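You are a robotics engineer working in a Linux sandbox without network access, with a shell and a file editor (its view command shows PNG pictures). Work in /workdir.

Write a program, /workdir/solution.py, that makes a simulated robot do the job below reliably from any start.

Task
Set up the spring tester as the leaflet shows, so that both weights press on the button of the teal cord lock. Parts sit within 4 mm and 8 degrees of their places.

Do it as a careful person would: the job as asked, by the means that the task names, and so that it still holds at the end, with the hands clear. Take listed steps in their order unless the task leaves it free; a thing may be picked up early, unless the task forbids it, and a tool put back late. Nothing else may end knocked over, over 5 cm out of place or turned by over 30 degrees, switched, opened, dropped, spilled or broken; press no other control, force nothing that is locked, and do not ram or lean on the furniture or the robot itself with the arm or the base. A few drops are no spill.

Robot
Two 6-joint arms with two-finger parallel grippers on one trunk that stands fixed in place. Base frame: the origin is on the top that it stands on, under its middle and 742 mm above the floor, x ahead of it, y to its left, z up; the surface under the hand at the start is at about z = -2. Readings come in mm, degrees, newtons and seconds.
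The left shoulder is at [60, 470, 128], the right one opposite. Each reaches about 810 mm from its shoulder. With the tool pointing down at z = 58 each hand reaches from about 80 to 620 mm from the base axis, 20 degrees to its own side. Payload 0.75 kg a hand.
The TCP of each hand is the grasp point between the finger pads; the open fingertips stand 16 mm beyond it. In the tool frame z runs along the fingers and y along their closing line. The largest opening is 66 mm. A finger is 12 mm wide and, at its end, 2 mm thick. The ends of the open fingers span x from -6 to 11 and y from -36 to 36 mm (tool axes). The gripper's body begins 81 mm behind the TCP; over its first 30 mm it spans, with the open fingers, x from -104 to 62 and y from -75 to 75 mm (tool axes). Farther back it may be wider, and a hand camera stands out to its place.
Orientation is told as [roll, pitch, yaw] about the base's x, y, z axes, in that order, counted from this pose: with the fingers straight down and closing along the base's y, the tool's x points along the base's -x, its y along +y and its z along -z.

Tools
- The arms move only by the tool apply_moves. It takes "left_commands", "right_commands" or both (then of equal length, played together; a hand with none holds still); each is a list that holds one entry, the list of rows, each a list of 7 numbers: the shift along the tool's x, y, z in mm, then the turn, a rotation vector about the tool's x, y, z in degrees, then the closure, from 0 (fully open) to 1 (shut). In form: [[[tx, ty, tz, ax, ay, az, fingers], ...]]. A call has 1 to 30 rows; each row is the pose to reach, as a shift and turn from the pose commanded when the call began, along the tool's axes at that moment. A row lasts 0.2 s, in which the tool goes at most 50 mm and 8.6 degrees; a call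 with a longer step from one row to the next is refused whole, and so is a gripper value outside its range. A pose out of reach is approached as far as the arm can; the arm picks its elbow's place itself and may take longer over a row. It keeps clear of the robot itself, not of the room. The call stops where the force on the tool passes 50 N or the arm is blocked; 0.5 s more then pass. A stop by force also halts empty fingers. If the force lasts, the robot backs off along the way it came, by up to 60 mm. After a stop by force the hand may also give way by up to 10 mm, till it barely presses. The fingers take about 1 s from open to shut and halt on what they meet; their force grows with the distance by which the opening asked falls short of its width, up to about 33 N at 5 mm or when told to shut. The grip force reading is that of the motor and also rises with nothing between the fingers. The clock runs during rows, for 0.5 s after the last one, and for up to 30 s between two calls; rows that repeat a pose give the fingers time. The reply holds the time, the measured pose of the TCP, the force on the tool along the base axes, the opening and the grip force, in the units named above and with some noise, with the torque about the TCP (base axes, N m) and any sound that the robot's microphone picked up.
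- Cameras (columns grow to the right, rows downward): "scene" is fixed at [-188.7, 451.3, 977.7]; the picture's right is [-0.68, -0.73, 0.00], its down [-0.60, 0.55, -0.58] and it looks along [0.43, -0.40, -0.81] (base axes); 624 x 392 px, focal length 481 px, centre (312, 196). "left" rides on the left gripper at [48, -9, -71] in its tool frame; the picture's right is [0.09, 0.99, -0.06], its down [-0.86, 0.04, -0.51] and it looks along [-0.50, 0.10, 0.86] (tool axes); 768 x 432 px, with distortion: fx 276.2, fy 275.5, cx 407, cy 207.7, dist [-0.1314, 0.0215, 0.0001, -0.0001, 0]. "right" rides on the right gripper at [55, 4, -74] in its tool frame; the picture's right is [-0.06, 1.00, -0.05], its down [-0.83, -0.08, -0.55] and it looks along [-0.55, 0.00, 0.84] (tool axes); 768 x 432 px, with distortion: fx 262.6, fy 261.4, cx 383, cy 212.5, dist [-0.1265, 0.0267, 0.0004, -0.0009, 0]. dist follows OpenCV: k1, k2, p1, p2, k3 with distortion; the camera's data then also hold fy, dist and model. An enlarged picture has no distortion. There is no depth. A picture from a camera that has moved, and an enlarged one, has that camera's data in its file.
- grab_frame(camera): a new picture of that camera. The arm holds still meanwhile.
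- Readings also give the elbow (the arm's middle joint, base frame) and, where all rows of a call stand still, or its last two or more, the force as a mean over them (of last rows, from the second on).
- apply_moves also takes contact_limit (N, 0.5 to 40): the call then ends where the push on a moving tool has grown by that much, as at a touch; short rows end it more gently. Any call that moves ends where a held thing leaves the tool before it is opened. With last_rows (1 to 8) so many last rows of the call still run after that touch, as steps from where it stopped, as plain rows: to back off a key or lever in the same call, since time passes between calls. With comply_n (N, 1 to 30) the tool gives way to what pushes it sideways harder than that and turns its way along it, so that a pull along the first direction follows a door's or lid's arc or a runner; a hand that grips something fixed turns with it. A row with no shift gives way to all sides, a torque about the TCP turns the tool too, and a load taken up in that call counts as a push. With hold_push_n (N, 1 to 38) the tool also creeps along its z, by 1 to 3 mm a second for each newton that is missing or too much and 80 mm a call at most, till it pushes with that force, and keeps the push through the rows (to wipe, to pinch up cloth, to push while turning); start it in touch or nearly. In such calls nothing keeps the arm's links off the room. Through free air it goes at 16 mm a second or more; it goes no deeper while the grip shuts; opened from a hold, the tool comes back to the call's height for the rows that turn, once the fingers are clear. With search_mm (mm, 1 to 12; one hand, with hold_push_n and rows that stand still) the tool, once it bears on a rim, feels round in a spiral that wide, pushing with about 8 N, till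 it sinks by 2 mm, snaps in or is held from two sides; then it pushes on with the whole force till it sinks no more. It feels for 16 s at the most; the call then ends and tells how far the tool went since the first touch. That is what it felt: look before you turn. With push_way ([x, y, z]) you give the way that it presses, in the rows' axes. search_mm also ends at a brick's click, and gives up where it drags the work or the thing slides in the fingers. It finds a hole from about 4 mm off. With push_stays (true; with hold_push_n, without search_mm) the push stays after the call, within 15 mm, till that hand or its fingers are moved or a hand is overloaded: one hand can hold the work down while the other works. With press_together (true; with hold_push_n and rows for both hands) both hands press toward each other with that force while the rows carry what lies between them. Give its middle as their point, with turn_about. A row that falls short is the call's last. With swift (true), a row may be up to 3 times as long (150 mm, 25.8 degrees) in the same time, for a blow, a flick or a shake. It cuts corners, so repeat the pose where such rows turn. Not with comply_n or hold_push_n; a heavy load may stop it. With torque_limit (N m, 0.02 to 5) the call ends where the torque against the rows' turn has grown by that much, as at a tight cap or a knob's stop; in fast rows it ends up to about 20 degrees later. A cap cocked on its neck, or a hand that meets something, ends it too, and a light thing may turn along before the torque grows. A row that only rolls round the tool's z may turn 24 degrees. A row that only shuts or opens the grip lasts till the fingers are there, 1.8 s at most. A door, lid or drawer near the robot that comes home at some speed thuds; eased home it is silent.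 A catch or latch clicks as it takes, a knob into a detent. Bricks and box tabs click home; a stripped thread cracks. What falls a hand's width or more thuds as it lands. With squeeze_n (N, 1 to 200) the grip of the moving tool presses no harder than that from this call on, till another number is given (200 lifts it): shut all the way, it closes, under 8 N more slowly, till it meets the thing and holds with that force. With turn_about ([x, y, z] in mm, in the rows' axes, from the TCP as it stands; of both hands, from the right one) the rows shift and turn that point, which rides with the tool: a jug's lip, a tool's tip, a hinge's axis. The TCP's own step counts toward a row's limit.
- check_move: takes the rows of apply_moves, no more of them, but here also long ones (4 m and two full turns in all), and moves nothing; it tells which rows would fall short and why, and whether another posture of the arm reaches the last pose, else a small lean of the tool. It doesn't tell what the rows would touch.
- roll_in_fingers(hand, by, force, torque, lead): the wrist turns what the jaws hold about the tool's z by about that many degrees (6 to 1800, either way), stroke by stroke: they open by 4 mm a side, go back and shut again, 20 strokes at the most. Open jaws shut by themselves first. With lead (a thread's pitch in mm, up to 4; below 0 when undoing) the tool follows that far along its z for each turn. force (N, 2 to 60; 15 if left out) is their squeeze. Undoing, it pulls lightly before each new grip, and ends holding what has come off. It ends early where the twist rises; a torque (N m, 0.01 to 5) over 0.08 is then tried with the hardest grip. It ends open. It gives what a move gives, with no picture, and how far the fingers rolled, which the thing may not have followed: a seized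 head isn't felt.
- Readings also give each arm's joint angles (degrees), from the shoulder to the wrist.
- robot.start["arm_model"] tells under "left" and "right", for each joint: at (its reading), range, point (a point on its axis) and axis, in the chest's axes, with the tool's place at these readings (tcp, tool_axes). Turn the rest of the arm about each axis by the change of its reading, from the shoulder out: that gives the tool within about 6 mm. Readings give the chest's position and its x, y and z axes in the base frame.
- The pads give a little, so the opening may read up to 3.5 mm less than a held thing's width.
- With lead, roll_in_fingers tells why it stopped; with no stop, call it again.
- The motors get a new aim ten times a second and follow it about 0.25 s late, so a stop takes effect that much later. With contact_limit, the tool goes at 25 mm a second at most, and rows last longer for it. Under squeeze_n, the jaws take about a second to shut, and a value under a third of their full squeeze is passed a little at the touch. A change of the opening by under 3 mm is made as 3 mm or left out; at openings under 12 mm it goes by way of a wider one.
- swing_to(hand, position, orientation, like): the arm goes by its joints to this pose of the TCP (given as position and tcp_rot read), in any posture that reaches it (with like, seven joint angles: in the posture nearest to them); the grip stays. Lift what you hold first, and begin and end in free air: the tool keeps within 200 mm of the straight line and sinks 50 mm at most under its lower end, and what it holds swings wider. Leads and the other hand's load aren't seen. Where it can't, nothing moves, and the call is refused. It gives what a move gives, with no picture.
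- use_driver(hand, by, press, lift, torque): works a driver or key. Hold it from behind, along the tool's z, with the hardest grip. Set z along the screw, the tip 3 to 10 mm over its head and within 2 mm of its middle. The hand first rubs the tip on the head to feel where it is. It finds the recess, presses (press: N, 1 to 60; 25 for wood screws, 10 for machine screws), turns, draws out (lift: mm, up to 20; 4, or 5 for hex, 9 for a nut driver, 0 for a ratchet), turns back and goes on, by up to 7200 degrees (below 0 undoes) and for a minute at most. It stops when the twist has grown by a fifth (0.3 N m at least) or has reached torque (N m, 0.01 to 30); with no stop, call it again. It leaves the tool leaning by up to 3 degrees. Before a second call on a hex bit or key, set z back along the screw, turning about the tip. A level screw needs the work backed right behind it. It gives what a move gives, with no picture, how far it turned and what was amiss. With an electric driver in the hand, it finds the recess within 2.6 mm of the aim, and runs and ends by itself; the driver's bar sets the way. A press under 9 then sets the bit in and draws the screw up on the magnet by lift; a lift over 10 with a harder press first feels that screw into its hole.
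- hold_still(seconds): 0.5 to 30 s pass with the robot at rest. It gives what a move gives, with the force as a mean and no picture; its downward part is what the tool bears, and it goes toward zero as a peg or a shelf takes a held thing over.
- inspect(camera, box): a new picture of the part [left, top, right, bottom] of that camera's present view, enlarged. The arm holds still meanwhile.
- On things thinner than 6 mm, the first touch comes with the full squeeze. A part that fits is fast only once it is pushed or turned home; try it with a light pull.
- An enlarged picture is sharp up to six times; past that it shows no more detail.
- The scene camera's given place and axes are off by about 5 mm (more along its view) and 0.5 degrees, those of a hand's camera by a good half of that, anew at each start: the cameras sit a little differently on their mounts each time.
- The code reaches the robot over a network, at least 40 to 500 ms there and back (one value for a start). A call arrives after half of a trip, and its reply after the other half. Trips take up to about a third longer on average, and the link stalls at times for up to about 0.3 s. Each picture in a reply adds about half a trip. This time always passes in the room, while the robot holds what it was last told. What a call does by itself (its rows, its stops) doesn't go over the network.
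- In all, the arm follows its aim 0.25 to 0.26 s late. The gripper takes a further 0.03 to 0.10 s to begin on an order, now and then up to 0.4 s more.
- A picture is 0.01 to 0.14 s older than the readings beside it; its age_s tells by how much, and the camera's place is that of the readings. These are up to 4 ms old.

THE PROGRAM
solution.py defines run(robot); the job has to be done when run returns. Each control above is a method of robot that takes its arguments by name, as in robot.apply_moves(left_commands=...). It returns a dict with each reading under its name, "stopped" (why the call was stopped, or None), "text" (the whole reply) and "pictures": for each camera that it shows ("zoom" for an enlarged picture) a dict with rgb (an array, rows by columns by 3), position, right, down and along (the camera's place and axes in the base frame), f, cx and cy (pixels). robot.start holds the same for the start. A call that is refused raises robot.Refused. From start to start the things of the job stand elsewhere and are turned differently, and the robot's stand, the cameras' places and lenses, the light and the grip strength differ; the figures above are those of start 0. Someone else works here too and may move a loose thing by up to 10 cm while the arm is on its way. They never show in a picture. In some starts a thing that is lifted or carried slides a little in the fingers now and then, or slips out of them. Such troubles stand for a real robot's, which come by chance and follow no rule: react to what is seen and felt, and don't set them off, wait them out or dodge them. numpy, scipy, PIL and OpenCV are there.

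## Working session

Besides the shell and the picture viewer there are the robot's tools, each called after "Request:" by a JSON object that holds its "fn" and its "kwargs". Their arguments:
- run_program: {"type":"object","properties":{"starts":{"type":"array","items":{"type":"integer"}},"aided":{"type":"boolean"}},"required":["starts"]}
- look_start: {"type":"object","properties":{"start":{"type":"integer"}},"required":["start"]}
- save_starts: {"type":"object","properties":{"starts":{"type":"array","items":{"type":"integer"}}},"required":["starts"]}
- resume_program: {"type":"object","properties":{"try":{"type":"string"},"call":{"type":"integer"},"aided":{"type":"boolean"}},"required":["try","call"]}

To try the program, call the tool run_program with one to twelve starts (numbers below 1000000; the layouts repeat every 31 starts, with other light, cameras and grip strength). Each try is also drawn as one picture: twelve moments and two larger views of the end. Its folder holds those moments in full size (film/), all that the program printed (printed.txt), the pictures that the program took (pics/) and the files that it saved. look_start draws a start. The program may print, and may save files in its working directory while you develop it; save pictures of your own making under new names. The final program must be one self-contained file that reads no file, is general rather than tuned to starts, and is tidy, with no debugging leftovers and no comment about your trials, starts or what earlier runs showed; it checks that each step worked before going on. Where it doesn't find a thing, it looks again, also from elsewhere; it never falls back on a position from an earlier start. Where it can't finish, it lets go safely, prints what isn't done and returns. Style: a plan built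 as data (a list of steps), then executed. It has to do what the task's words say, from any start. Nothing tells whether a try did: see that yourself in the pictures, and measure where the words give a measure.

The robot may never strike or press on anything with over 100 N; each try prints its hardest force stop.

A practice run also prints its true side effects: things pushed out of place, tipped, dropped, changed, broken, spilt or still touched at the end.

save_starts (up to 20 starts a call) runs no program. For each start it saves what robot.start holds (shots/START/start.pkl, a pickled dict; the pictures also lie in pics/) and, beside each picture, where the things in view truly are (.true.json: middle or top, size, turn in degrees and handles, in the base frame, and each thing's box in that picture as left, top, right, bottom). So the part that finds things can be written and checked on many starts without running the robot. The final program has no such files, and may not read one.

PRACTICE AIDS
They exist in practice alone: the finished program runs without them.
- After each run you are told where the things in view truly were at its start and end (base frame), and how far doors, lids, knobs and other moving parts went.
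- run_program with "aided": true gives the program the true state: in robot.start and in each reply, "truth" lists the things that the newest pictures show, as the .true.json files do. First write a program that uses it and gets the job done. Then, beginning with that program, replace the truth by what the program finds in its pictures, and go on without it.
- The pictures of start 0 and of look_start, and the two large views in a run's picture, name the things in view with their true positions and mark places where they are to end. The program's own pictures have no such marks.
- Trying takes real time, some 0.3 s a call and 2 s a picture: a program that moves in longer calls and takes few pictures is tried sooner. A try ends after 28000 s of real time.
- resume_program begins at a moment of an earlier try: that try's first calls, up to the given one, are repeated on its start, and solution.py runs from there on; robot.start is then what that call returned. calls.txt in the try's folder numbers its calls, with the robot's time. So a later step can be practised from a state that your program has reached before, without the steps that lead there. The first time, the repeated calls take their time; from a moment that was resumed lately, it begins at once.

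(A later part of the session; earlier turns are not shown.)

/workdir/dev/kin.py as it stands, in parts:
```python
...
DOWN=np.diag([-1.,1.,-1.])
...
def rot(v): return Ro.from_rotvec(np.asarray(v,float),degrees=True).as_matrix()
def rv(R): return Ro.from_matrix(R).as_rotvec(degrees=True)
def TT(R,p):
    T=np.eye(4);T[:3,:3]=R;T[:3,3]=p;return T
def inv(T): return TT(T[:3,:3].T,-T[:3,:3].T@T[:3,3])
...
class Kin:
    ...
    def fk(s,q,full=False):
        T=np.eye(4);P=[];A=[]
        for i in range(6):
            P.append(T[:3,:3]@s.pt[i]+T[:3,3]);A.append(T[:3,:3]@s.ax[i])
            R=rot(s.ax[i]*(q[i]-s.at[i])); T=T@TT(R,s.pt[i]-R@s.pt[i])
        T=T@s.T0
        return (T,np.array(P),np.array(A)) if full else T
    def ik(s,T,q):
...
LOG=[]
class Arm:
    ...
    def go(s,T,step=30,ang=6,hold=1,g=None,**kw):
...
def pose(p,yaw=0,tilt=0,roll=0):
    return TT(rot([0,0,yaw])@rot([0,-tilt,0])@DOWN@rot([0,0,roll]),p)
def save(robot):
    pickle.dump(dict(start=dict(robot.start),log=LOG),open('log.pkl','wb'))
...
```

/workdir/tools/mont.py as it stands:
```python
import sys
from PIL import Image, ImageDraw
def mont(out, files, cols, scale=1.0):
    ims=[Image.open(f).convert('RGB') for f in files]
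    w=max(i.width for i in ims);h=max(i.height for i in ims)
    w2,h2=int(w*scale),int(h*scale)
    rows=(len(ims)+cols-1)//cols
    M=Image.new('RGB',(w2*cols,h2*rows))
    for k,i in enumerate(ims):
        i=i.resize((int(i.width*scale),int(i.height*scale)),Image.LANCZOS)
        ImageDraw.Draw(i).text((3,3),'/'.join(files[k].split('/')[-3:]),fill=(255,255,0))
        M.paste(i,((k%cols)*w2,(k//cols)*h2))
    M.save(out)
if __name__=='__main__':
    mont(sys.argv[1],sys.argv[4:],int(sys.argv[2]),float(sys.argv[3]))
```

Request:
{"fn": "run_program", "kwargs": {"starts": [1,8,13], "aided": true}}

```text
start 1: the program ran to its end; ended at 108 s after 78 calls; force stops 0; side effects: none; picture: runs/005_start1/film.png
truly, at the start (base frame, mm): tester base middle [232.0, 82.0, 4.0], turned -88.0 degrees; brass nest middle [156.0, 240.0, 3.0], turned -152.0 degrees; cord lock middle [289.0, 91.0, 1.0], turned -42.0 degrees; tester post middle [275.0, 329.0, 37.0], turned -178.0 degrees; tester post middle [324.0, 320.0, 37.0], turned 37.0 degrees; guide bridge middle [362.0, 151.0, 2.0], turned -108.0 degrees; push rod middle [429.0, 281.0, 41.0], turned 118.0 degrees; ring weight middle [357.0, -87.0, 4.0], turned 7.0 degrees; ring weight middle [446.0, 79.0, 4.0], turned -110.0 degrees; teal lock button middle [280.0, 98.0, 1.0], slid to -0.0 (shut 0.0, open 4.0); tester rack middle [291.0, 283.0, 6.0], turned -101.0 degrees; leaflet middle [607.0, 73.0, 128.0], turned -94.0 degrees; large lock barrel middle [189.0, -300.0, 21.0], turned -94.0 degrees; large lock barrel middle [171.0, -334.0, 21.0], turned -154.0 degrees; barrel rack middle [171.0, -334.0, 4.0], turned -119.0 degrees; large lock barrel middle [153.0, -367.0, 21.0], turned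 -109.0 degrees
truly, at the end (base frame, mm): tester base middle [232.0, 82.0, 4.0], turned -88.0 degrees; brass nest middle [156.0, 240.0, 3.0], turned -152.0 degrees; cord lock middle [289.0, 91.0, 1.0], turned -42.0 degrees; tester post middle [275.0, 329.0, 37.0], turned -178.0 degrees; tester post middle [324.0, 320.0, 37.0], turned 37.0 degrees; guide bridge middle [362.0, 151.0, 2.0], turned -108.0 degrees; push rod middle [429.0, 281.0, 41.0], turned 118.0 degrees; ring weight middle [357.0, -87.0, 4.0], turned 7.0 degrees; ring weight middle [446.0, 79.0, 4.0], turned -110.0 degrees; large lock barrel middle [171.0, -334.0, 21.0], turned -154.0 degrees; large lock barrel middle [153.0, -367.0, 21.0], turned -109.0 degrees; large lock barrel middle [189.0, -300.0, 21.0], turned -94.0 degrees; barrel rack middle [171.0, -334.0, 4.0], turned -119.0 degrees; tester rack middle [291.0, 283.0, 6.0], turned -101.0 degrees; leaflet middle [518.0, -529.0, 128.0], turned -96.0 degrees; button rack middle [211.0, -696.0, 4.0], turned -97.0 degrees
truly, parts that move: teal lock button slides from 0 (shut) to 4 (open) mm: -0 at the start, -0 to -0 on the way, -0 at the end

start 8: the program ran to its end; ended at 157 s after 78 calls; force stops 0; side effects: none; picture: runs/005_start8/film.png
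truly, at the start (base frame, mm): tester base middle [229.0, 55.0, 5.0], turned -141.0 degrees; brass nest middle [330.0, 150.0, 4.0], turned 39.0 degrees; cord lock middle [91.0, 258.0, 1.0], turned -89.0 degrees; tester post middle [153.0, 240.0, 38.0], turned 155.0 degrees; tester post middle [201.0, 254.0, 38.0], turned -140.0 degrees; guide bridge middle [321.0, -65.0, 3.0], turned 29.0 degrees; push rod middle [291.0, 257.0, 41.0], turned -158.0 degrees; ring weight middle [326.0, -165.0, 5.0], turned -127.0 degrees; large lock barrel middle [334.0, -328.0, 21.0], turned -18.0 degrees; leaflet middle [477.0, 259.0, 128.0], turned -71.0 degrees; leaflet middle [614.0, -492.0, 128.0], turned -98.0 degrees; barrel rack middle [300.0, -310.0, 5.0], turned -28.0 degrees; button rack middle [372.0, -708.0, 5.0], turned -79.0 degrees; tester rack middle [189.0, 207.0, 7.0], turned -73.0 degrees
truly, at the end (base frame, mm): tester base middle [229.0, 55.0, 5.0], turned -141.0 degrees; brass nest middle [330.0, 150.0, 4.0], turned 39.0 degrees; cord lock middle [91.0, 258.0, 1.0], turned -89.0 degrees; tester post middle [153.0, 240.0, 38.0], turned 155.0 degrees; tester post middle [201.0, 254.0, 38.0], turned -140.0 degrees; guide bridge middle [321.0, -65.0, 3.0], turned 29.0 degrees; push rod middle [291.0, 257.0, 41.0], turned -158.0 degrees; ring weight middle [326.0, -165.0, 5.0], turned -127.0 degrees; ring weight middle [206.0, -213.0, 5.0], turned -89.0 degrees; large lock barrel middle [300.0, -310.0, 21.0], turned -63.0 degrees; large lock barrel middle [334.0, -328.0, 21.0], turned -18.0 degrees; large lock barrel middle [267.0, -292.0, 21.0], turned -3.0 degrees; barrel rack middle [300.0, -310.0, 5.0], turned -28.0 degrees; leaflet middle [477.0, 259.0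, 128.0], turned -71.0 degrees; tester rack middle [189.0, 207.0, 7.0], turned -73.0 degrees; leaflet middle [614.0, -492.0, 128.0], turned -98.0 degrees
truly, parts that move: teal lock button slides from 0 (shut) to 4 (open) mm: -0 at the start, -0 to -0 on the way, -0 at the end

start 13: the program ran to its end; ended at 118 s after 78 calls; force stops 0; side effects: none; picture: runs/005_start13/film.png
truly, at the start (base frame, mm): tester base middle [288.0, 24.0, 5.0], turned -160.0 degrees; brass nest middle [99.0, -74.0, 4.0], turned -86.0 degrees; cord lock middle [114.0, 66.0, 1.0], turned 24.0 degrees; tester post middle [234.0, 191.0, 38.0], turned 89.0 degrees; tester post middle [280.0, 208.0, 38.0], turned 178.0 degrees; guide bridge middle [233.0, -125.0, 3.0], turned -162.0 degrees; push rod middle [221.0, 296.0, 41.0], turned -148.0 degrees; ring weight middle [77.0, -259.0, 5.0], turned 179.0 degrees; ring weight middle [335.0, -215.0, 5.0], turned 92.0 degrees; tester rack middle [272.0, 160.0, 7.0], turned -70.0 degrees; leaflet middle [502.0, 91.0, 128.0], turned -78.0 degrees; large lock barrel middle [246.0, -404.0, 21.0], turned -20.0 degrees; large lock barrel middle [272.0, -431.0, 21.0], turned -80.0 degrees; barrel rack middle [272.0, -431.0, 5.0], turned -45.0 degrees
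truly, at the end (base frame, mm): tester base middle [288.0, 24.0, 5.0], turned -160.0 degrees; brass nest middle [99.0, -74.0, 4.0], turned -86.0 degrees; cord lock middle [114.0, 66.0, 1.0], turned 24.0 degrees; tester post middle [234.0, 191.0, 38.0], turned 89.0 degrees; tester post middle [280.0, 208.0, 38.0], turned 178.0 degrees; guide bridge middle [233.0, -125.0, 3.0], turned -162.0 degrees; push rod middle [221.0, 296.0, 41.0], turned -148.0 degrees; ring weight middle [77.0, -259.0, 5.0], turned 179.0 degrees; ring weight middle [335.0, -215.0, 5.0], turned 92.0 degrees; large lock barrel middle [246.0, -404.0, 21.0], turned -20.0 degrees; large lock barrel middle [272.0, -431.0, 21.0], turned -80.0 degrees; large lock barrel middle [299.0, -457.0, 21.0], turned -35.0 degrees; barrel rack middle [272.0, -431.0, 5.0], turned -45.0 degrees; tester rack middle [272.0, 160.0, 7.0], turned -70.0 degrees; leaflet middle [531.0, -606.0, 128.0], turned -109.0 degrees; leaflet middle [502.0, 91.0, 128.0], turned -78.0 degrees
truly, parts that move: teal lock button slides from 0 (shut) to 4 (open) mm: -0 at the start, -0 to -0 on the way, -0 at the end
```

```bash
cd /workdir; df -h . | tail -1; du -sh runs/*; python3 tools/mont.py v/a.png 4 0.5 $(ls runs/005_start8/pics/*zoom.png | sed -n '1,8p;19,22p') $(ls runs/005_start13/pics/*zoom.png | sed -n '1,4p;19,22p'); cat $(ls runs/005_start8/pics/*zoom.json | head -1)
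```

```text
/dev/vda        252G  1.7G   80G   2% /
11M	runs/001_start0
8.2M	runs/003_start1
29M	runs/004_start1
57M	runs/005_start1
61M	runs/005_start13
59M	runs/005_start8
{"position": [195.6, 170.9, 282.7], "right": [0.8469, 0.5316, -0.0108], "down": [0.3733, -0.58, 0.724], "along": [0.3787, -0.6172, -0.6897], "f": 250.7, "cx": 372.1, "cy": 229.7, "age_s": 0.047}
```

View /workdir/v/a.png

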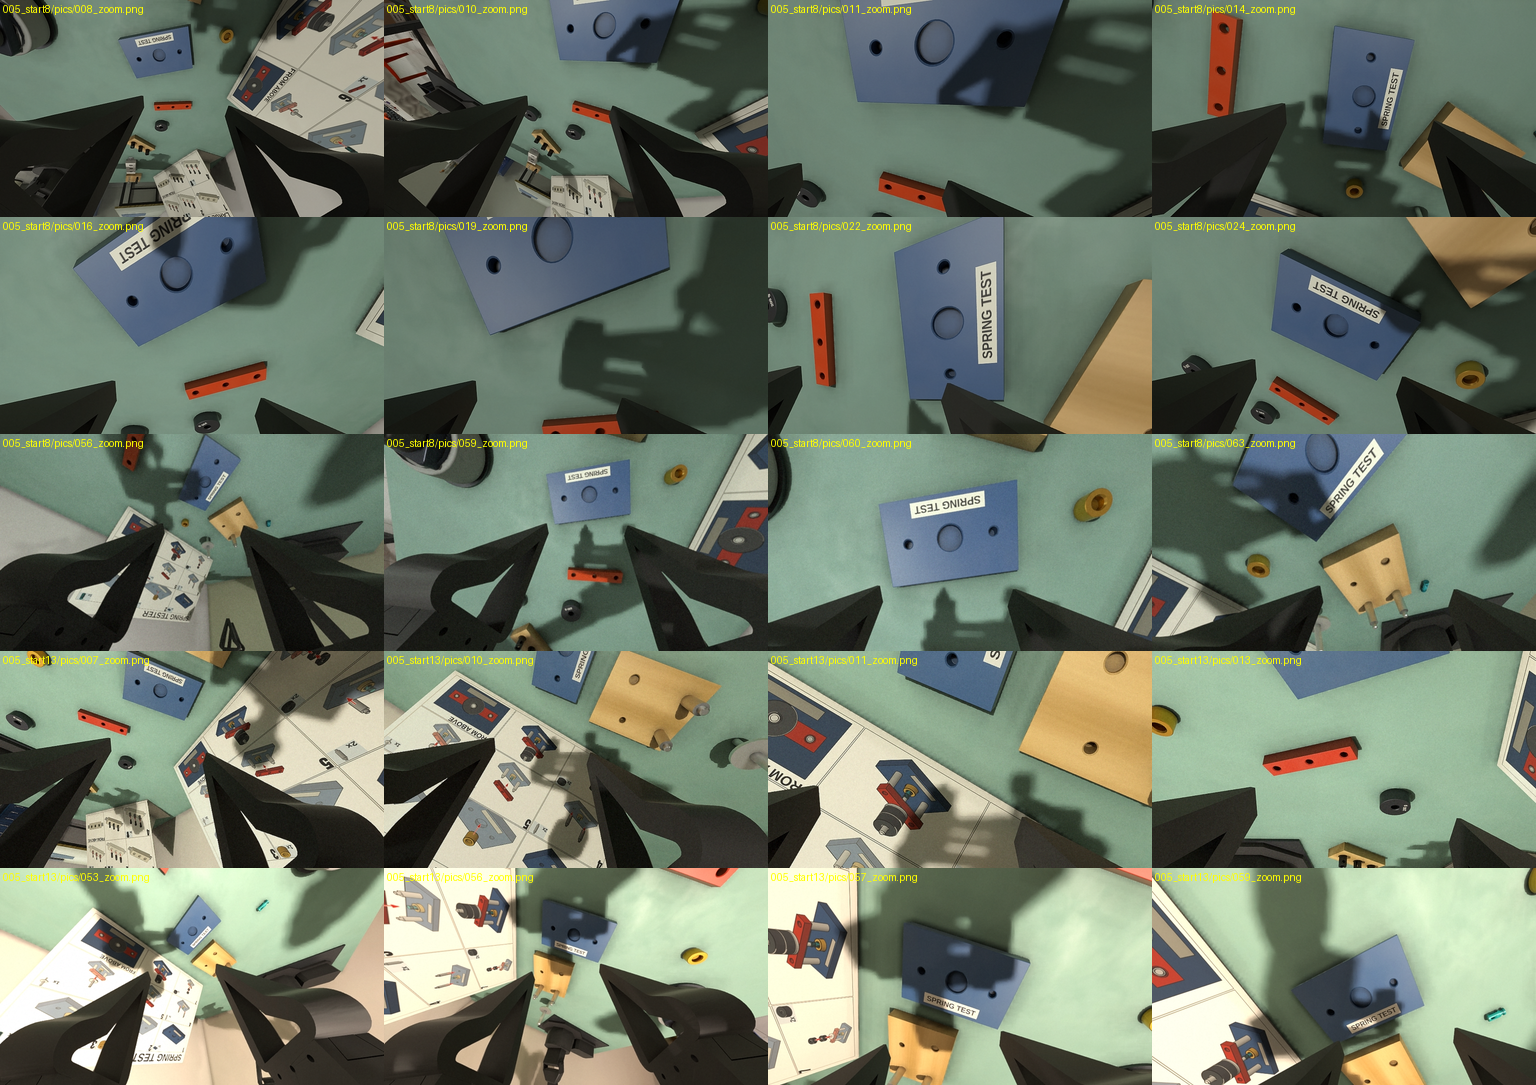

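```bash
cd /workdir; cat > dev/fit0.py <<'E'
import sys;sys.path.insert(0,'/workdir/dev')
from kin import *
import cv2
class Pic:
    def __init__(s,d):
        s.rgb=np.ascontiguousarray(d['rgb']);s.f=d['f'];s.c=np.array([d['cx'],d['cy']])-0.5
        s.T=TT(Ro.from_matrix(np.c_[d['right'],d['down'],d['along']]).as_matrix(),d['position'])
        L=np.log(cv2.GaussianBlur(s.rgb.astype(np.float32),(0,0),0.7)+12)
        s.feat=np.dstack([L.mean(2)*.35,L[...,0]-L[...,1],L[...,2]-L[...,1]])
        s.lin=cv2.GaussianBlur(s.rgb.astype(np.float32),(0,0),0.7)
    def uv(s,X): return X[...,:2]/X[...,2:]*s.f+s.c
def ap(T,P): return np.asarray(P)@T[:3,:3].T+T[:3,3]
def seg(a,b,n):
    a=np.array(a,float);b=np.array(b,float);t=(np.arange(n)+.5)/n
    return a+t[:,None]*(b-a),np.tile((b-a)/np.linalg.norm(b-a),(n,1))
def circ(c,r,n):
    a=np.arange(n)*2*np.pi/n
    return np.array(c)+r*np.c_[np.cos(a),np.sin(a),0*a],np.c_[-np.sin(a),np.cos(a),0*a]
def rect(x0,x1,y0,y1,z,sp=4):
    C=[(x0,y0,z),(x1,y0,z),(x1,y1,z),(x0,y1,z)]
    return [seg(C[i],C[(i+1)%4],int(np.linalg.norm(np.subtract(C[i],C[(i+1)%4]))/sp)) for i in range(4)]
def boxedges(a,b,h,eye):
    E=rect(-a,a,-b,b,h);B=rect(-a,a,-b,b,0)
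    for e,v in zip(B,(eye[1]<-b,eye[0]>a,eye[1]>b,eye[0]<-a)):
        if v:E.append(e)
    return E
def cat(E): return np.vstack([e[0] for e in E]),np.vstack([e[1] for e in E])
def cands(p,uv,n,reach,K=4):
    s=np.arange(-reach-2,reach+2.1,1.);t=np.c_[-n[:,1],n[:,0]]
    F=0;Ln=0
    for o in(-1.5,0,1.5):
        xy=(uv[:,None]+s[None,:,None]*n[:,None]+o*t[:,None]).astype(np.float32)
        Ln=Ln+cv2.remap(p.lin,xy[...,0],xy[...,1],cv2.INTER_LINEAR,borderMode=cv2.BORDER_REPLICATE)/3
    D=(Ln[:,2:]-Ln[:,:-2]);g=np.linalg.norm(D,axis=2)
    L=np.log(Ln+12);d=L[:,2:]-L[:,:-2];m=d.mean(2,keepdims=True);w=np.sqrt(((d-m)**2).sum(2)*2+(.25*m[...,0])**2)
    a,b,c=g[:,:-2],g[:,1:-1],g[:,2:]
    pk=(b>a)&(b>=c);off=s[2:-2]+np.where(pk,.5*(a-c)/(a-2*b+c-1e-9),0)
    w=np.where(pk,w[:,1:-1],0);i=np.argsort(-w,1)[:,:K]
    w=np.take_along_axis(w,i,1)
    return np.take_along_axis(off,i,1),w*w/(w*w+.06**2)
def fit(p,shape,T,sched=(20,8,3,1.5)):
    for reach in sched:
        P,t=cat(shape(inv(T)[:3,3]));X=ap(T,P);uv=p.uv(X);d=p.uv(ap(T,P+.01*t))-uv
        n=np.c_[d[:,1],-d[:,0]];n/=np.linalg.norm(n,axis=1)[:,None]
        ok=(uv>3).all(1)&(uv<np.array(p.rgb.shape[1::-1])-4).all(1)&(X[:,2]>10)
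        if ok.sum()<10:return T,0,np.eye(6)
        P,uv,n=P[ok],uv[ok],n[ok]
        off,w=cands(p,uv,n,int(reach*2))
        for sg in reach*np.array([1,.8,.6,.5,.4,.35]):
            X=ap(T,P);cur=((p.uv(X)-uv)*n).sum(1)
            g=np.c_[n,-(X[:,:2]*n).sum(1)/X[:,2]]*p.f/X[:,2:]@T[:3,:3];J=np.c_[g,np.cross(P,g)*np.pi/180]
            r=off-cur[:,None];k=w*np.exp(-.5*(r/sg)**2);ks=k.sum(1)+1e-9;e=(k*r).sum(1)/ks;W=ks/(ks+.15)
            H=J.T@(J*W[:,None]);x=np.linalg.solve(H+np.eye(6)*sg*sg*.05,J.T@(W*e))
            T=T@TT(rot(x[3:]),x[:3])
    return T,W.sum()/len(ok),np.linalg.inv(H+1e-6*np.eye(6))*(W*e*e).sum()/W.sum()
def draw(p,shape,T,im=None):
    im=p.rgb.copy() if im is None else im
    for u in p.uv(ap(T,cat(shape(inv(T)[:3,3]))[0])):
        if np.abs(u).max()<3000:cv2.circle(im,tuple(np.round(u*16).astype(int).tolist()),12,(255,0,255),-1,cv2.LINE_AA,4)
    return im
def rectify(p,T,z,ext,res):
    x,y=np.meshgrid(np.arange(-ext[0],ext[0]+1e-6,res),np.arange(ext[1],-ext[1]-1e-6,-res))
    uv=p.uv(ap(T,np.dstack([x,y,0*x+z]))).astype(np.float32)
    return cv2.remap(p.rgb,uv[...,0],uv[...,1],cv2.INTER_CUBIC)
def sv(name,ims,cols=1,scale=1):
    from PIL import Image
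    h=max(i.shape[0] for i in ims);w=max(i.shape[1] for i in ims)
    M=np.zeros((h*((len(ims)+cols-1)//cols),w*cols,3),np.uint8)
    for k,i in enumerate(ims):M[k//cols*h:k//cols*h+i.shape[0],k%cols*w:k%cols*w+i.shape[1]]=i
    if scale!=1:M=cv2.resize(M,None,fx=scale,fy=scale,interpolation=cv2.INTER_AREA)
    Image.fromarray(M).save(name)
def multi(p,shape,T0,rng,n=25,a=3):
    best=(None,-1)
    for k in range(n):
        r=fit(p,shape,TT(rot(rng.normal(size=3)*a*(k>0)),[0,0,0])@T0)
        if r[1]>best[1]:best=r
    return best
E
cat > dev/t1.py <<'E'
from fit0 import *
base=lambda eye:boxedges(65,40,18,eye)
D=pickle.load(open('runs/005_start8/log.pkl','rb'))
t=[t for t in D['start']['truth'] if t['name']=='tester base'][0]
Tb=TT(rot([0,0,t['yaw']]),np.array(t['centre'])-[0,0,9])
rng=np.random.default_rng(0);ims=[];rs=[]
for e in [e for e in D['log'] if e['kind']=='pic'][:18]:
    p=Pic(e['pic']);T,q,C=multi(p,base,inv(p.T)@Tb,rng)
    Tc=Tb@inv(T)
    print(e['h'],round(q,2),Tc[:3,3]-p.T[:3,3],rv(Tc[:3,:3]@p.T[:3,:3].T),np.sqrt(np.diag(C)))
    ims.append(draw(p,base,T))
    if q>.75:rs.append(rectify(p,T,18,(70,45),.1))
sv('v/a.png',[np.median(rs,0).astype(np.uint8)])
E
python3 dev/t1.py
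```

```text
left 0.85 [  3.17 -15.24  -0.35] [ 3.62 -5.76 -1.17] [0.03 0.04 0.1  0.07 0.13 0.04]
left 0.51 [ -1.88 -13.31  -6.96] [ 5.35 -4.88 -2.68] [0.03 0.05 0.11 0.19 0.2  0.07]
left 0.52 [-0.29 -8.55 -9.23] [ 3.81 -4.67 -3.03] [0.01 0.03 0.07 0.11 0.12 0.04]
left 0.82 [  2.28  -6.36 -10.81] [ 2.21 -5.65 -0.72] [0.03 0.05 0.1  0.18 0.09 0.03]
left 0.56 [  1.77 -12.1   -1.26] [ 2.57 -5.4  -3.12] [0.03 0.03 0.05 0.06 0.1  0.05]
left 0.51 [-49.88 -68.94 -34.22] [ 22.32 -19.92  -2.24] [0.16 0.05 0.53 0.06 0.47 0.04]
left 0.76 [ -6.75  -5.49 -13.38] [ 3.02 -5.   -3.73] [0.01 0.01 0.03 0.03 0.05 0.01]
left 0.81 [ 2.36 -7.16 -7.99] [ 2.97 -4.99 -3.39] [0.01 0.02 0.03 0.02 0.04 0.02]
left 0.81 [-3.39 -8.8  -7.05] [ 2.2  -6.55 -0.94] [0.02 0.03 0.05 0.15 0.11 0.02]
left 0.58 [-30.67  28.61  36.49] [-1.8  -8.72 -1.8 ] [0.04 0.07 0.15 0.09 0.15 0.06]
left 0.82 [ -5.8  -14.69  -2.9 ] [ 2.19 -6.77 -0.68] [0.02 0.02 0.05 0.1  0.06 0.02]
left 0.76 [ -4.16  -3.94 -11.66] [ 1.95 -7.02 -1.98] [0.03 0.03 0.07 0.11 0.08 0.03]
left 0.29 [50.21 27.57 -4.86] [-5.56  5.63  0.02] [0.15 1.12 2.48 3.61 0.79 0.23]
left 0.58 [  2.69 -15.03  -2.84] [ 4.01 -5.01 -1.86] [0.02 0.03 0.16 0.13 0.23 0.04]
left 0.56 [  1.04  -6.93 -12.53] [ 4.11 -4.98 -2.33] [0.02 0.07 0.14 0.29 0.09 0.03]
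left 0.56 [-40.83  33.53  20.97] [ -2.87 -10.8   -1.71] [0.05 0.08 0.17 0.11 0.16 0.07]
left 0.46 [-37.42 -25.38  10.27] [  8.23 -14.42  -0.13] [0.09 0.09 0.23 0.43 0.3  0.05]
left 0.77 [ -1.15 -10.7   -0.19] [ 4.79 -4.85 -3.47] [0.05 0.04 0.09 0.09 0.06 0.03]
```

View /workdir/v/a.png

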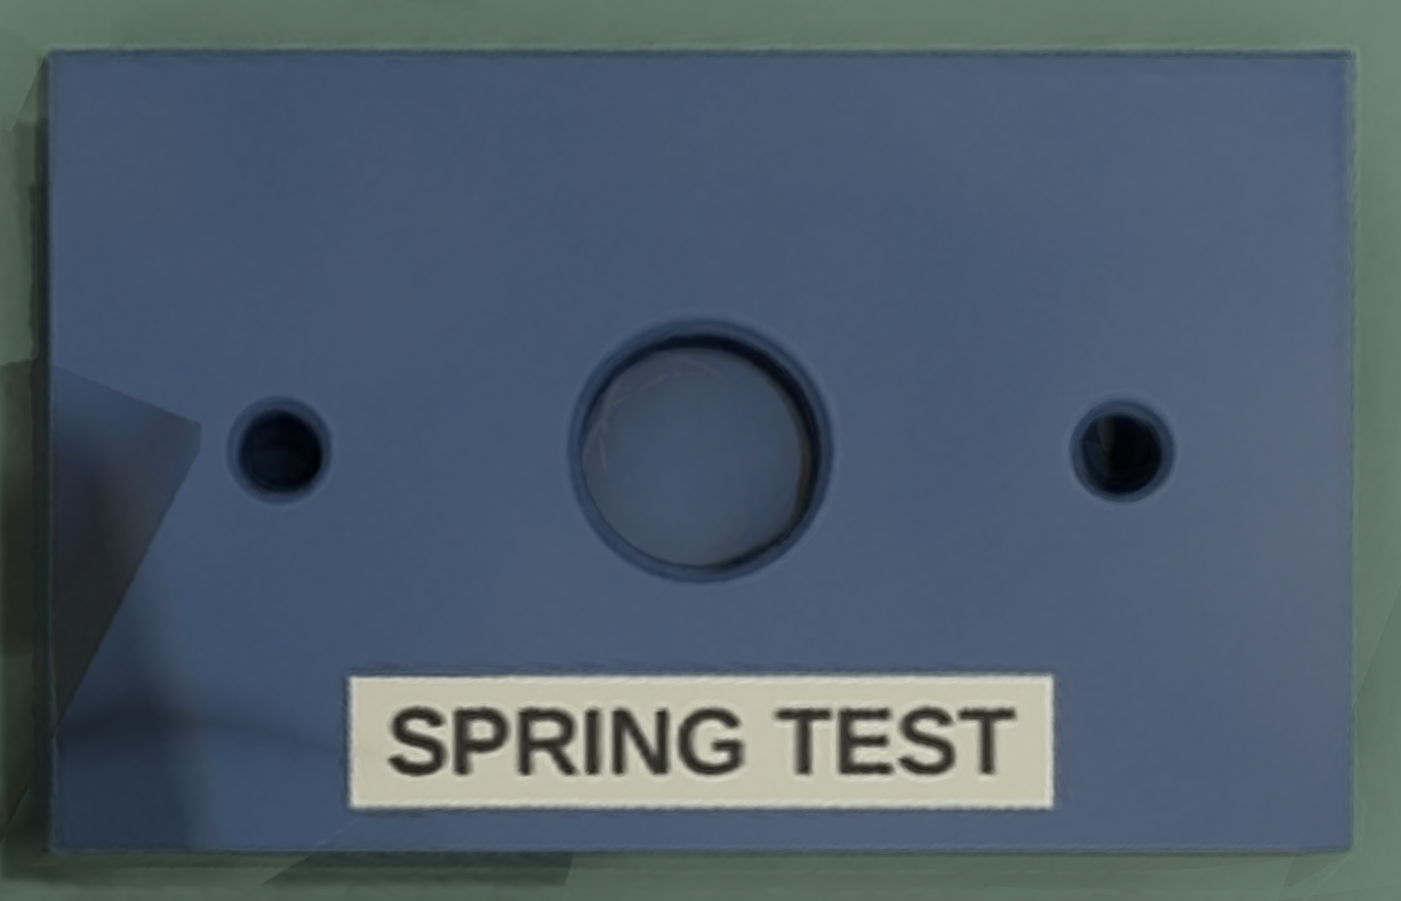

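```bash
cd /workdir; cat > dev/t2.py <<'E'
from fit0 import *
base=lambda eye:boxedges(65,40,18,eye)+rect(-35,35,-35.5,-22.5,18.2,2)+[circ((x,0,18),r,n) for x,r,n in((-42,5.2,16),(42,5.2,16),(0,13.2,30))]+[circ((x,0,17),4.2,16) for x in(-42,42)]
rng=np.random.default_rng(0);out={}
for run in sys.argv[1:]:
  D=pickle.load(open(run+'/log.pkl','rb'))
  t=[t for t in D['start']['truth'] if t['name']=='tester base'][0]
  Tb=TT(rot([0,0,t['yaw']]),np.array(t['centre'])-[0,0,9])
  for h in('left','right'):
    k=Kin(D['start'],h);C0=np.eye(4);obs=[]
    for e in D['log']:
        if e['h']!=h:continue
        if e['kind']=='move':cmd=e['cmd'];continue
        p=Pic(e['pic']);T,q,C=multi(p,base,inv(C0@p.T)@Tb,rng,30 if not obs else 15,3 if not obs else 1.5)
        Tc=Tb@inv(T)
        if q>.55:
            C0=Tc@inv(p.T);obs.append(dict(q=e['q'],T=e['T'],Tr=p.T,Tcb=T,C=C,qc=k.ik(cmd,e['q']),score=q))
    print(run,h,len(obs),np.round([o['score'] for o in obs],2))
    out[run,h]=dict(k=k,Tb=Tb,obs=obs)
pickle.dump(out,open('dev/obs.pkl','wb'))
E
time python3 dev/t2.py runs/005*
cat > dev/t3.py <<'E'
from fit0 import *
from scipy.optimize import least_squares
out=pickle.load(open('dev/obs.pkl','rb'))
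def grav(k,q):
    T,P,A=k.fk(q,True)
    ms=[(1,(P[1]+P[2])/2,.8),(2,(P[2]+P[4])/2,.75),(4,(T@[0,0,-150,1])[:3],.4),(5,(T@[-15,0,-100,1])[:3],.6)]
    tau=np.zeros(6)
    for j,c,m in ms:
        for i in range(j+1):tau[i]+=A[i]@np.cross(c-P[i],[0,0,-9.8*m])/1000
    return tau
for key,d in out.items():
    k=d['k'];obs=d['obs']
    for o in obs:o['qq']=k.ik(o['T'],o['q']);o['tau']=grav(k,o['qq'])
    X0=inv(obs[0]['T'])@obs[0]['Tr']
    def res(x,raw=False):
        Tb=d['Tb']@TT(rot([0,0,x[21]]),x[18:21]);X=X0@TT(rot(x[15:18]),x[12:15]);R=[];Q=[]
        for o in obs:
            qm=o['qq']+x[:6]+x[6:12]*o['tau']
            Tm=Tb@inv(o['Tcb'])@inv(X);Tp=k.fk(qm)
            R.append(np.r_[Tm[:3,3]-Tp[:3,3],rv(Tm[:3,:3]@Tp[:3,:3].T)*4])
            if raw:Q.append(k.ik(Tm,qm)-qm)
        if raw:return np.array(R),np.array(Q)
        return np.r_[np.ravel(R),x/np.r_[[3]*6,[2]*6,[2]*3,[.25]*3,[.3]*4]]
    s=least_squares(res,np.zeros(22),loss='soft_l1');x=s.x;R,Q=res(x,True)
    print(key,'off',x[:6],'sag',x[6:12],'cam',x[12:18],'base',x[18:]);print('  rms',R.std(0)*[1,1,1,.25,.25,.25],'q',Q.std(0))
    if 'start8' in key[0]:
        for o,q in zip(obs,Q):print('    ',q,o['qc']-o['qq'],o['tau'])
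E
python3 dev/t3.py
```

```text
runs/005_start1 left 11 [0.77 0.8  0.77 0.72 0.69 0.68 0.77 0.78 0.74 0.67 0.77]
runs/005_start1 right 15 [0.76 0.74 0.73 0.75 0.79 0.66 0.7  0.77 0.66 0.72 0.65 0.75 0.7  0.63 0.7 ]
runs/005_start13 left 10 [0.78 0.76 0.7  0.73 0.67 0.67 0.74 0.59 0.72 0.76]
runs/005_start13 right 18 [0.76 0.74 0.69 0.7  0.75 0.69 0.68 0.69 0.68 0.72 0.74 0.61 0.76 0.66 0.73 0.57 0.75 0.7 ]
runs/005_start8 left 14 [0.81 0.74 0.62 0.76 0.75 0.79 0.75 0.74 0.74 0.63 0.63 0.71 0.63 0.77]
runs/005_start8 right 15 [0.71 0.78 0.74 0.62 0.64 0.64 0.65 0.63 0.68 0.65 0.65 0.72 0.72 0.72 0.67]
('runs/005_start1', 'left') off [-2.48 -1.23 -0.55  4.93  1.61 -2.24] sag [0.   0.07 0.22 0.4  0.48 0.18] cam [ 0.34 -1.04  2.2  -0.23  0.07  0.08] base [-0.03 -0.06 -0.04  1.  ]
  rms [1.44 1.49 1.54 0.63 0.54 0.16] q [0.48 0.61 1.07 0.58 0.99 0.76]
('runs/005_start1', 'right') off [ 0.57  0.97 -0.23 -2.58  0.74  1.34] sag [-0.   -0.   -0.09 -0.41 -0.06  1.04] cam [ 3.64  1.12 -2.13  0.08 -0.08 -0.07] base [ 0.1  -0.01 -0.08  0.42]
  rms [0.59 0.34 0.41 0.14 0.21 0.09] q [0.1  0.13 0.27 0.18 0.35 0.18]
('runs/005_start13', 'left') off [ 0.14 -1.89  0.19  1.2  -1.93  0.64] sag [ 0.    0.11  0.23  0.37 -0.33 -0.41] cam [ 2.26 -0.09  1.32 -0.32 -0.01 -0.03] base [-0.02  0.14  0.08 -0.06]
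  rms [0.87 1.15 0.69 0.34 0.2  0.07] q [0.17 0.51 0.91 0.23 0.75 0.29]
('runs/005_start13', 'right') off [-0.51  1.67 -1.93 -0.64  2.62 -1.77] sag [ 0.   -0.04  0.05 -0.62  0.34  1.48] cam [ 3.07 -0.57 -3.8   0.27 -0.26 -0.19] base [ 0.08  0.07 -0.12 -0.11]
  rms [1.46 1.5  0.71 0.41 0.44 0.18] q [0.41 0.62 1.1  0.67 0.8  0.69]
('runs/005_start8', 'left') off [ 2.63  2.68 -2.98 -7.06 -0.16  0.7 ] sag [ 0.   -0.1   0.3  -0.62 -0.11 -0.11] cam [-0.46  3.13 -0.2   0.29 -0.33 -0.15] base [-0.07 -0.1  -0.02 -1.21]
  rms [0.68 1.31 0.82 0.35 0.3  0.07] q [0.29 0.42 0.59 0.42 0.43 0.4 ]
     [ 0.32  0.74 -1.03 -0.3   0.88  0.26] [-0.08  0.18 -0.95  1.25 -0.24 -0.77] [ 0.    5.36  4.31  0.02  0.27 -0.  ]
     [-0.72 -1.12  1.36  1.03 -0.8  -0.76] [ 0.15 -0.06 -0.94  1.07  0.36  0.14] [ 0.    7.48  4.01 -0.08 -0.03 -0.01]
     [-0.33 -0.13  0.35  0.48 -0.37 -0.56] [-0.41 -1.31  0.32  1.29 -0.27 -1.16] [ 0.    5.75  4.26 -0.03  0.39 -0.01]
     [ 0.14  0.14 -0.26 -0.24  0.1   0.32] [ 0.05 -0.87  0.11  1.26  0.42 -0.43] [ 0.    5.35  4.09 -0.17  0.3   0.05]
     [-0.05 -0.12  0.42  0.14 -0.5  -0.2 ] [ 0.21 -0.91  0.18  0.88  0.09 -0.62] [ 0.    4.75  4.17 -0.12  0.34  0.03]
     [-0.05  0.26 -0.55  0.05  0.29 -0.03] [ 0.15  0.06 -1.07  0.7   0.45 -0.71] [ 0.    8.71  3.97 -0.02 -0.07  0.  ]
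     [ 0.1   0.13 -0.14 -0.07  0.12  0.16] [-0.62 -1.31  0.24  0.97 -0.11 -0.22] [0.   6.48 4.17 0.03 0.16 0.  ]
     [-0.12  0.6  -0.92 -0.06  0.64 -0.31] [ 0.14 -0.51 -0.66  0.74 -0.05 -0.39] [ 0.    9.14  3.92  0.14 -0.12 -0.01]
     [ 0.08 -0.25  0.46 -0.15 -0.32  0.03] [-0.44 -1.64  0.23  1.12 -0.04  0.1 ] [ 0.    7.87  3.94 -0.03 -0.03 -0.  ]
     [ 0.05  0.03  0.03 -0.07 -0.14  0.16] [-0.55 -1.4   0.41  1.14 -0.36 -0.68] [ 0.    7.73  4.17 -0.02  0.17 -0.  ]
     [ 0.34 -0.18  0.09 -0.47 -0.13  0.32] [-0.42 -1.35  0.63  1.   -0.6   0.18] [ 0.    6.66  3.9  -0.02 -0.02 -0.  ]
     [ 0.28  0.19 -0.33 -0.25  0.27  0.36] [-0.43 -0.25 -0.27  0.96 -0.24 -0.89] [ 0.    6.68  3.99 -0.09  0.02  0.01]
     [-0.31 -0.01  0.14  0.49  0.07 -0.3 ] [ 0.11 -0.06 -0.67  0.99  0.21 -0.63] [ 0.    8.02  3.97 -0.35 -0.07  0.02]
     [ 0.36 -0.09 -0.02 -0.66  0.03  0.8 ] [-0.27 -0.76 -0.03  1.13 -0.02 -0.44] [ 0.    5.55  3.94 -0.31  0.14 -0.01]
('runs/005_start8', 'right') off [-0.5  -1.58  2.74  3.25 -1.59  2.27] sag [-0.    0.09 -0.42  0.   -0.11 -0.3 ] cam [ 3.66  0.96 -2.34 -0.08 -0.23 -0.18] base [-0.06 -0.   -0.06  0.5 ]
  rms [1.07 1.36 0.72 0.44 0.28 0.15] q [0.32 0.48 0.89 0.57 0.72 0.54]
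     [ 0.79  1.28 -2.29 -1.01  1.8   0.62] [-0.15 -0.12 -1.11  1.15 -0.09 -0.73] [ 0.    7.56  4.3   0.02  0.27 -0.  ]
     [ 0.22 -0.17 -0.06 -0.61  0.    0.59] [-0.41 -1.57  0.45  1.53 -0.32 -0.2 ] [ 0.    7.58  4.05 -0.15  0.12  0.01]
     [ 0.08 -0.17  0.09 -0.3  -0.11  0.25] [-0.41 -1.57  0.45  1.53 -0.32 -0.2 ] [ 0.    7.58  4.05 -0.15  0.12  0.01]
     [-0.15 -0.33  1.02  0.74 -1.01 -0.63] [-0.25 -1.54  0.73  1.43 -0.18 -0.97] [ 0.    7.23  4.11 -0.38  0.12 -0.03]
     [-0.33  0.2  -0.35  0.34  0.41 -0.46] [-0.14 -0.22 -0.93  1.16 -0.04 -0.21] [0.   7.38 4.3  0.06 0.27 0.01]
     [ 0.02 -0.17  0.25  0.1  -0.22 -0.1 ] [ 0.07 -0.35 -0.61  1.13 -0.1  -0.71] [ 0.    7.95  4.15 -0.21  0.11 -0.01]
     [-0.3  -0.32  0.81  0.51 -0.73 -0.7 ] [-0.28 -1.44  0.26  1.21 -0.22  0.29] [ 0.    7.8   4.1  -0.35  0.08  0.03]
     [-0.01 -1.03  1.76  0.07 -1.23  0.13] [-0.08 -0.14 -1.15  1.03  0.26 -0.02] [0.   7.93 4.05 0.21 0.01 0.01]
     [-0.18  0.35 -0.58  0.35  0.62 -0.4 ] [-0.61 -0.91 -0.38  1.55 -0.04 -0.99] [ 0.    7.45  4.24 -0.14  0.2   0.02]
     [-0.09  0.09 -0.13  0.07  0.04  0.02] [-0.36 -1.1  -0.03  1.6  -0.05 -1.07] [ 0.    6.45  4.26 -0.28  0.29 -0.05]
     [-0.06  0.2  -0.37  0.01  0.33 -0.07] [ 0.22 -0.29 -0.51  0.96 -0.34  0.37] [ 0.    7.58  4.21 -0.17  0.27 -0.02]
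     [ 0.77  0.36 -0.77 -1.55  0.22  1.48] [ 0.23 -1.42  0.06  0.71 -0.19  0.45] [ 0.    7.41  4.36 -0.23  0.31  0.04]
     [-0.06 -0.04  0.16  0.15 -0.16 -0.08] [-0.04 -1.3   0.25  1.62 -0.29 -0.77] [ 0.    6.56  4.06 -0.02  0.3   0.03]
     [ 0.04  0.32 -0.71 -0.25  0.73  0.26] [-0.36 -0.68 -0.72  1.06 -0.24  0.23] [ 0.    6.78  4.28 -0.03  0.27  0.03]
     [ 0.14 -0.19  0.42 -0.04 -0.16 -0.02] [-0.13 -0.55 -0.59  0.93  0.   -0.27] [ 0.    8.89  4.02 -0.05  0.    0.  ]
real	0m23.115s
user	0m21.848s
sys	0m0.263s
```

```bash
cd /workdir; cat > dev/t4.py <<'E'
from fit0 import *
for run in ['runs/005_start1','runs/005_start8','runs/005_start13']:
  D=pickle.load(open(run+'/log.pkl','rb'));L=D['log']
  for a,b in zip(L,L[1:]):
    if a['kind']==b['kind']=='pic':
        A,B=a['pic'],b['pic'];k=A['f']/B['f']
        W0=np.array([[k,0,A['cx']-k*B['cx']],[0,k,A['cy']-k*B['cy']]],np.float32)
        gb=cv2.GaussianBlur(B['rgb'][...,1].astype(np.float32),(0,0),1/k);ga=cv2.GaussianBlur(A['rgb'][...,1].astype(np.float32),(0,0),1)
        _,W=cv2.findTransformECC(gb,ga,W0.copy(),cv2.MOTION_AFFINE,(3,100,1e-7),None,1)
        print(A['rgb'].shape,B['rgb'].shape,b['box'],A['f'],A['cx'],A['cy'],B['f'],B['cx'],B['cy'],(W-W0)@[384,216,1]/(1-k),(W[0,0]/k-1)*1000,(W[1,1]/k-1)*1000, [D['start']['pictures'][a['h']][x] for x in('f','cx','cy')])
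E
python3 dev/t4.py
cat > dev/t5.py <<'E'
from fit0 import *
from scipy.optimize import least_squares
exec(open('dev/t3.py').read().split('for key,d')[0])
for mode in ['off','off sag','off back','off sag back','off scale','off geo','off sag back scale geo']:
 print(mode)
 for key,d in out.items():
    k=d['k'];obs=[o for o in d['obs'] if o['score']>.6]
    for o in obs:
        o['qq']=k.ik(o['T'],o['q']);o['tau']=grav(k,o['qq']);o['W']=np.linalg.cholesky(np.linalg.inv(o['C']*4+np.diag([.2**2]*3+[.05**2]*3))).T
    X0=inv(obs[0]['T'])@obs[0]['Tr'];qm0=np.mean([o['qq'] for o in obs],0)
    sig=np.r_[[3]*6,[1 if 'sag' in mode else 1e-4]*6,[2]*3,[.25]*3,[.3]*4,[.3 if 'back' in mode else 1e-4]*6,[.02 if 'scale' in mode else 1e-6]*6,[.5 if 'geo' in mode else 1e-5]*2]
    def res(x,raw=False):
        y=x;x=x*sig
        Tb=d['Tb']@TT(rot([x[34],x[35],x[21]]),x[18:21]);X=X0@TT(rot(x[15:18]),x[12:15]);R=[]
        for o in obs:
            qm=o['qq']+x[:6]+x[6:12]*o['tau']+x[22:28]*(o['qc']-o['qq'])+x[28:34]*(o['qq']-qm0)
            E=inv(o['Tcb'])@inv(k.fk(qm)@X)@Tb
            e=np.r_[E[:3,3],rv(E[:3,:3])];R.append(e if raw else o['W']@e)
        if raw:return np.array(R)
        return np.r_[np.ravel(R),y]
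    s=least_squares(res,np.zeros(36),loss='soft_l1',max_nfev=40);x=s.x*sig;R=res(s.x,True)
    print('  ',key[0][-7:],key[1][0],round(s.cost),R.std(0),*([x[:6]] if mode=='off' else []),*([x[6:12]] if mode=='off sag' else []),*([x[22:28]] if mode=='off back' else []),*([x[28:34]*100] if mode=='off scale' else []),*([x[34:]] if mode=='off geo' else []))
E
time python3 dev/t5.py
```

```text
(435, 768, 3) (435, 768, 3) [np.float64(150.1470342286621), np.float64(29.11641695265206), np.float64(601.911740111015), np.float64(283.2340640114756)] 211.3 384.9 219.7 353.4 403.9 324.5 [-0.33 -0.29] -0.14394522 -0.54103136 [220.7, 389.0, 218.1]
(435, 768, 3) (435, 768, 3) [np.float64(176.80771755448984), 0, np.float64(628.5724234368428), 254.11764705882354] 201.6 376.9 225.3 427.6 339.3 380.3 [-0.29 -0.38] -0.061273575 0.88214874 [299.0, 381.1, 218.5]
(435, 768, 3) (435, 768, 3) [np.float64(239.62166008047097), 0, np.float64(691.3863659628239), 254.11764705882354] 250.7 372.1 229.7 431.6 214.5 392.5 [-0.56 -0.38] 0.33199787 -0.2014041 [290.9, 367.0, 229.0]
(435, 768, 3) (435, 768, 3) [np.float64(193.3137858222189), 0, np.float64(645.0784917045719), 254.11764705882354] 222.8 378.4 225.7 368.7 310.9 381.1 [-0.48 -0.33] 0.10406971 1.0181665 [239.7, 376.0, 222.9]
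(435, 768, 3) (435, 768, 3) [np.float64(149.64882508591103), 0, np.float64(601.413530968264), 254.11764705882354] 292.2 345.7 223.1 620.5 366.2 374.2 [-0.26 -0.48] -0.14549494 -0.048577785 [402.4, 366.2, 217.7]
(435, 768, 3) (435, 768, 3) [np.float64(154.7771433341469), 0, np.float64(606.5418492164998), 254.11764705882354] 207.4 374.5 217.1 351.7 368.4 369.8 [0.04 0.28] -2.3368597 -2.4237037 [243.3, 370.3, 215.7]
off
   _start1 l 46 [0.85 0.24 0.98 0.57 0.63 0.15] [-2.51 -0.44  0.22  5.1   1.38 -2.21]
   _start1 r 69 [0.4  0.4  0.36 0.25 0.13 0.06] [ 0.4   0.42  0.1  -2.31  0.57  1.17]
   start13 l 45 [0.25 0.34 0.49 0.41 0.15 0.06] [ 0.18 -0.13 -0.11  1.26 -1.69  0.54]
   start13 r 81 [0.32 0.37 0.64 0.42 0.31 0.15] [-0.45  0.3  -0.3  -0.49  2.13 -1.7 ]
   _start8 l 95 [0.46 0.41 0.65 0.29 0.44 0.08] [ 2.66  0.98 -0.63 -6.92 -0.23  1.02]
   _start8 r 73 [0.36 0.4  0.61 0.49 0.18 0.14] [-0.9  -0.35  0.18  3.53 -1.45  2.06]
off sag
   _start1 l 40 [0.64 0.3  1.08 0.58 0.59 0.15] [ 0.    0.05 -0.07  0.04 -0.3  -0.11]
   _start1 r 66 [0.46 0.43 0.28 0.22 0.14 0.07] [ 0.   -0.01 -0.08 -0.64  0.01  0.65]
   start13 l 42 [0.24 0.28 0.55 0.38 0.15 0.06] [-0.    0.05 -0.06  0.19 -0.16 -0.01]
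   start13 r 75 [0.36 0.39 0.6  0.41 0.32 0.15] [-0.   -0.01  0.28 -0.29  0.15  1.17]
   _start8 l 75 [0.35 0.42 0.6  0.25 0.41 0.07] [ 0.   -0.08  0.32 -0.68 -0.26 -0.87]
   _start8 r 66 [0.44 0.45 0.54 0.49 0.2  0.12] [-0.    0.08 -0.17  0.16 -0.03  0.1 ]
off back
   _start1 l 43 [0.77 0.27 0.99 0.58 0.62 0.11] [0.02 0.03 0.04 0.11 0.13 0.11]
   _start1 r 63 [0.41 0.38 0.3  0.25 0.14 0.07] [-0.03  0.03  0.04  0.05  0.07  0.05]
   start13 l 39 [0.16 0.24 0.41 0.41 0.16 0.05] [ 0.12  0.06  0.07  0.2   0.15 -0.  ]
   start13 r 75 [0.31 0.33 0.55 0.42 0.31 0.14] [-0.03  0.05  0.1   0.01  0.11  0.05]
   _start8 l 90 [0.41 0.35 0.58 0.32 0.44 0.1 ] [ 0.04 -0.08 -0.06 -0.01 -0.08  0.06]
   _start8 r 68 [0.35 0.39 0.56 0.48 0.17 0.12] [ 0.08 -0.01  0.03  0.19  0.13  0.06]
off sag back
   _start1 l 36 [0.61 0.25 1.14 0.57 0.58 0.11]
   _start1 r 58 [0.42 0.31 0.23 0.24 0.14 0.07]
   start13 l 36 [0.14 0.21 0.45 0.38 0.16 0.05]
   start13 r 64 [0.31 0.39 0.44 0.41 0.33 0.13]
   _start8 l 73 [0.35 0.41 0.56 0.27 0.41 0.07]
   _start8 r 59 [0.46 0.38 0.46 0.46 0.21 0.12]
off scale
   _start1 l 39 [0.8  0.24 1.04 0.59 0.6  0.14] [0.33 0.78 0.2  0.13 0.38 0.05]
   _start1 r 59 [0.36 0.32 0.27 0.25 0.14 0.07] [-0.47  0.43  0.58  0.17  0.85  0.03]
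   start13 l 36 [0.25 0.36 0.45 0.37 0.17 0.08] [ 0.85  0.73 -0.2  -0.46 -0.11 -0.02]
   start13 r 71 [0.32 0.32 0.61 0.42 0.32 0.16] [-0.13  0.27  0.62  0.52  0.2   0.04]
   _start8 l 76 [0.34 0.42 0.64 0.28 0.42 0.07] [-0.64 -1.09  0.14  0.73  0.26 -0.03]
   _start8 r 48 [0.24 0.49 0.54 0.48 0.2  0.11] [ 1.72  1.45  0.39 -0.12  0.2   0.03]
off geo
   _start1 l 46 [0.83 0.24 0.98 0.57 0.62 0.15] [ 0.   -0.05]
   _start1 r 46 [0.37 0.22 0.37 0.23 0.12 0.06] [-0.44  0.22]
   start13 l 43 [0.22 0.41 0.49 0.41 0.14 0.06] [-0.22 -0.09]
   start13 r 77 [0.33 0.38 0.61 0.42 0.31 0.14] [-0.31  0.08]
   _start8 l 80 [0.38 0.29 0.65 0.26 0.45 0.09] [-0.06 -0.47]
   _start8 r 69 [0.3  0.43 0.63 0.49 0.19 0.13] [-0.3   0.13]
off sag back scale geo
   _start1 l 34 [0.58 0.23 1.08 0.6  0.59 0.11]
   _start1 r 35 [0.28 0.17 0.27 0.23 0.12 0.06]
   start13 l 22 [0.12 0.23 0.32 0.4  0.12 0.05]
   start13 r 50 [0.2  0.29 0.38 0.42 0.31 0.11]
   _start8 l 50 [0.19 0.3  0.57 0.23 0.44 0.08]
   _start8 r 42 [0.24 0.43 0.56 0.46 0.2  0.11]
real	1m6.047s
user	1m6.012s
sys	0m0.036s
```

```bash
cd /workdir; cat >> dev/kin.py <<'E'
def jrows(a,Q,hold=1,**kw):
    rows=[]
    for q in Q:
        T=a.k.fk(q);D=inv(a.cmd)@T;rows.append([float(x) for x in(*D[:3,3],*rv(D[:3,:3]),a.g)])
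    rows+=[rows[-1]]*hold
    a.last=a.r.apply_moves(**{a.h+'_commands':[rows]},**kw);a.cmd=T
    if a.last['stopped']:print('STOP',a.last['stopped'])
    qq=a.k.ik(a.T,a.q)
    LOG.append(dict(kind='move',h=a.h,cmd=T.copy(),qc=np.array(Q[-1]),qq=qq,r={k:v for k,v in a.last.items() if k!='pictures'}))
    return qq
def swing(a,T):
    a.last=a.r.swing_to(hand=a.h,position=T[:3,3].tolist(),orientation=Ro.from_matrix(T[:3,:3]@DOWN).as_euler('xyz',degrees=True).tolist(),like=a.last[a.h+'_joint angles']);a.cmd=T.copy()
    return a.last
E
cat dev/kin.py > solution.py; cat >> solution.py <<'E'
def run(robot):
    L=Arm(robot,'left');R=Arm(robot,'right')
    R.go(pose([250,-300,250],20))
    rng=np.random.default_rng(1)
    for P in (pose([232,60,170],-65,10),pose([250,330,170],-35,0)):
        r=swing(L,P);print(r['text'][-300:])
        q0=L.k.ik(L.cmd,L.q);print('lag',q0-L.q)
        for n,amp in((4,1.5),(2,1.5),(4,.5),(1,.5)):
            E={1:[],-1:[]}
            for k in range(10):
                s=1 if k%2 else -1
                qt=q0+rng.normal(size=6)*.1+s*(.6+amp/2)
                qq=jrows(L,[qt-s*amp*(1-i/n) for i in range(n+1)]);E[s].append(qt-qq)
            a,b=np.array(E[1]),np.array(E[-1][1:])
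            print(n,amp,'centre',(a.mean(0)+b.mean(0))/2,'band',(a.mean(0)-b.mean(0))/2,'sd',(a.std(0)+b.std(0))/2*100)
    save(robot)
E
```

```text
(no output)
```

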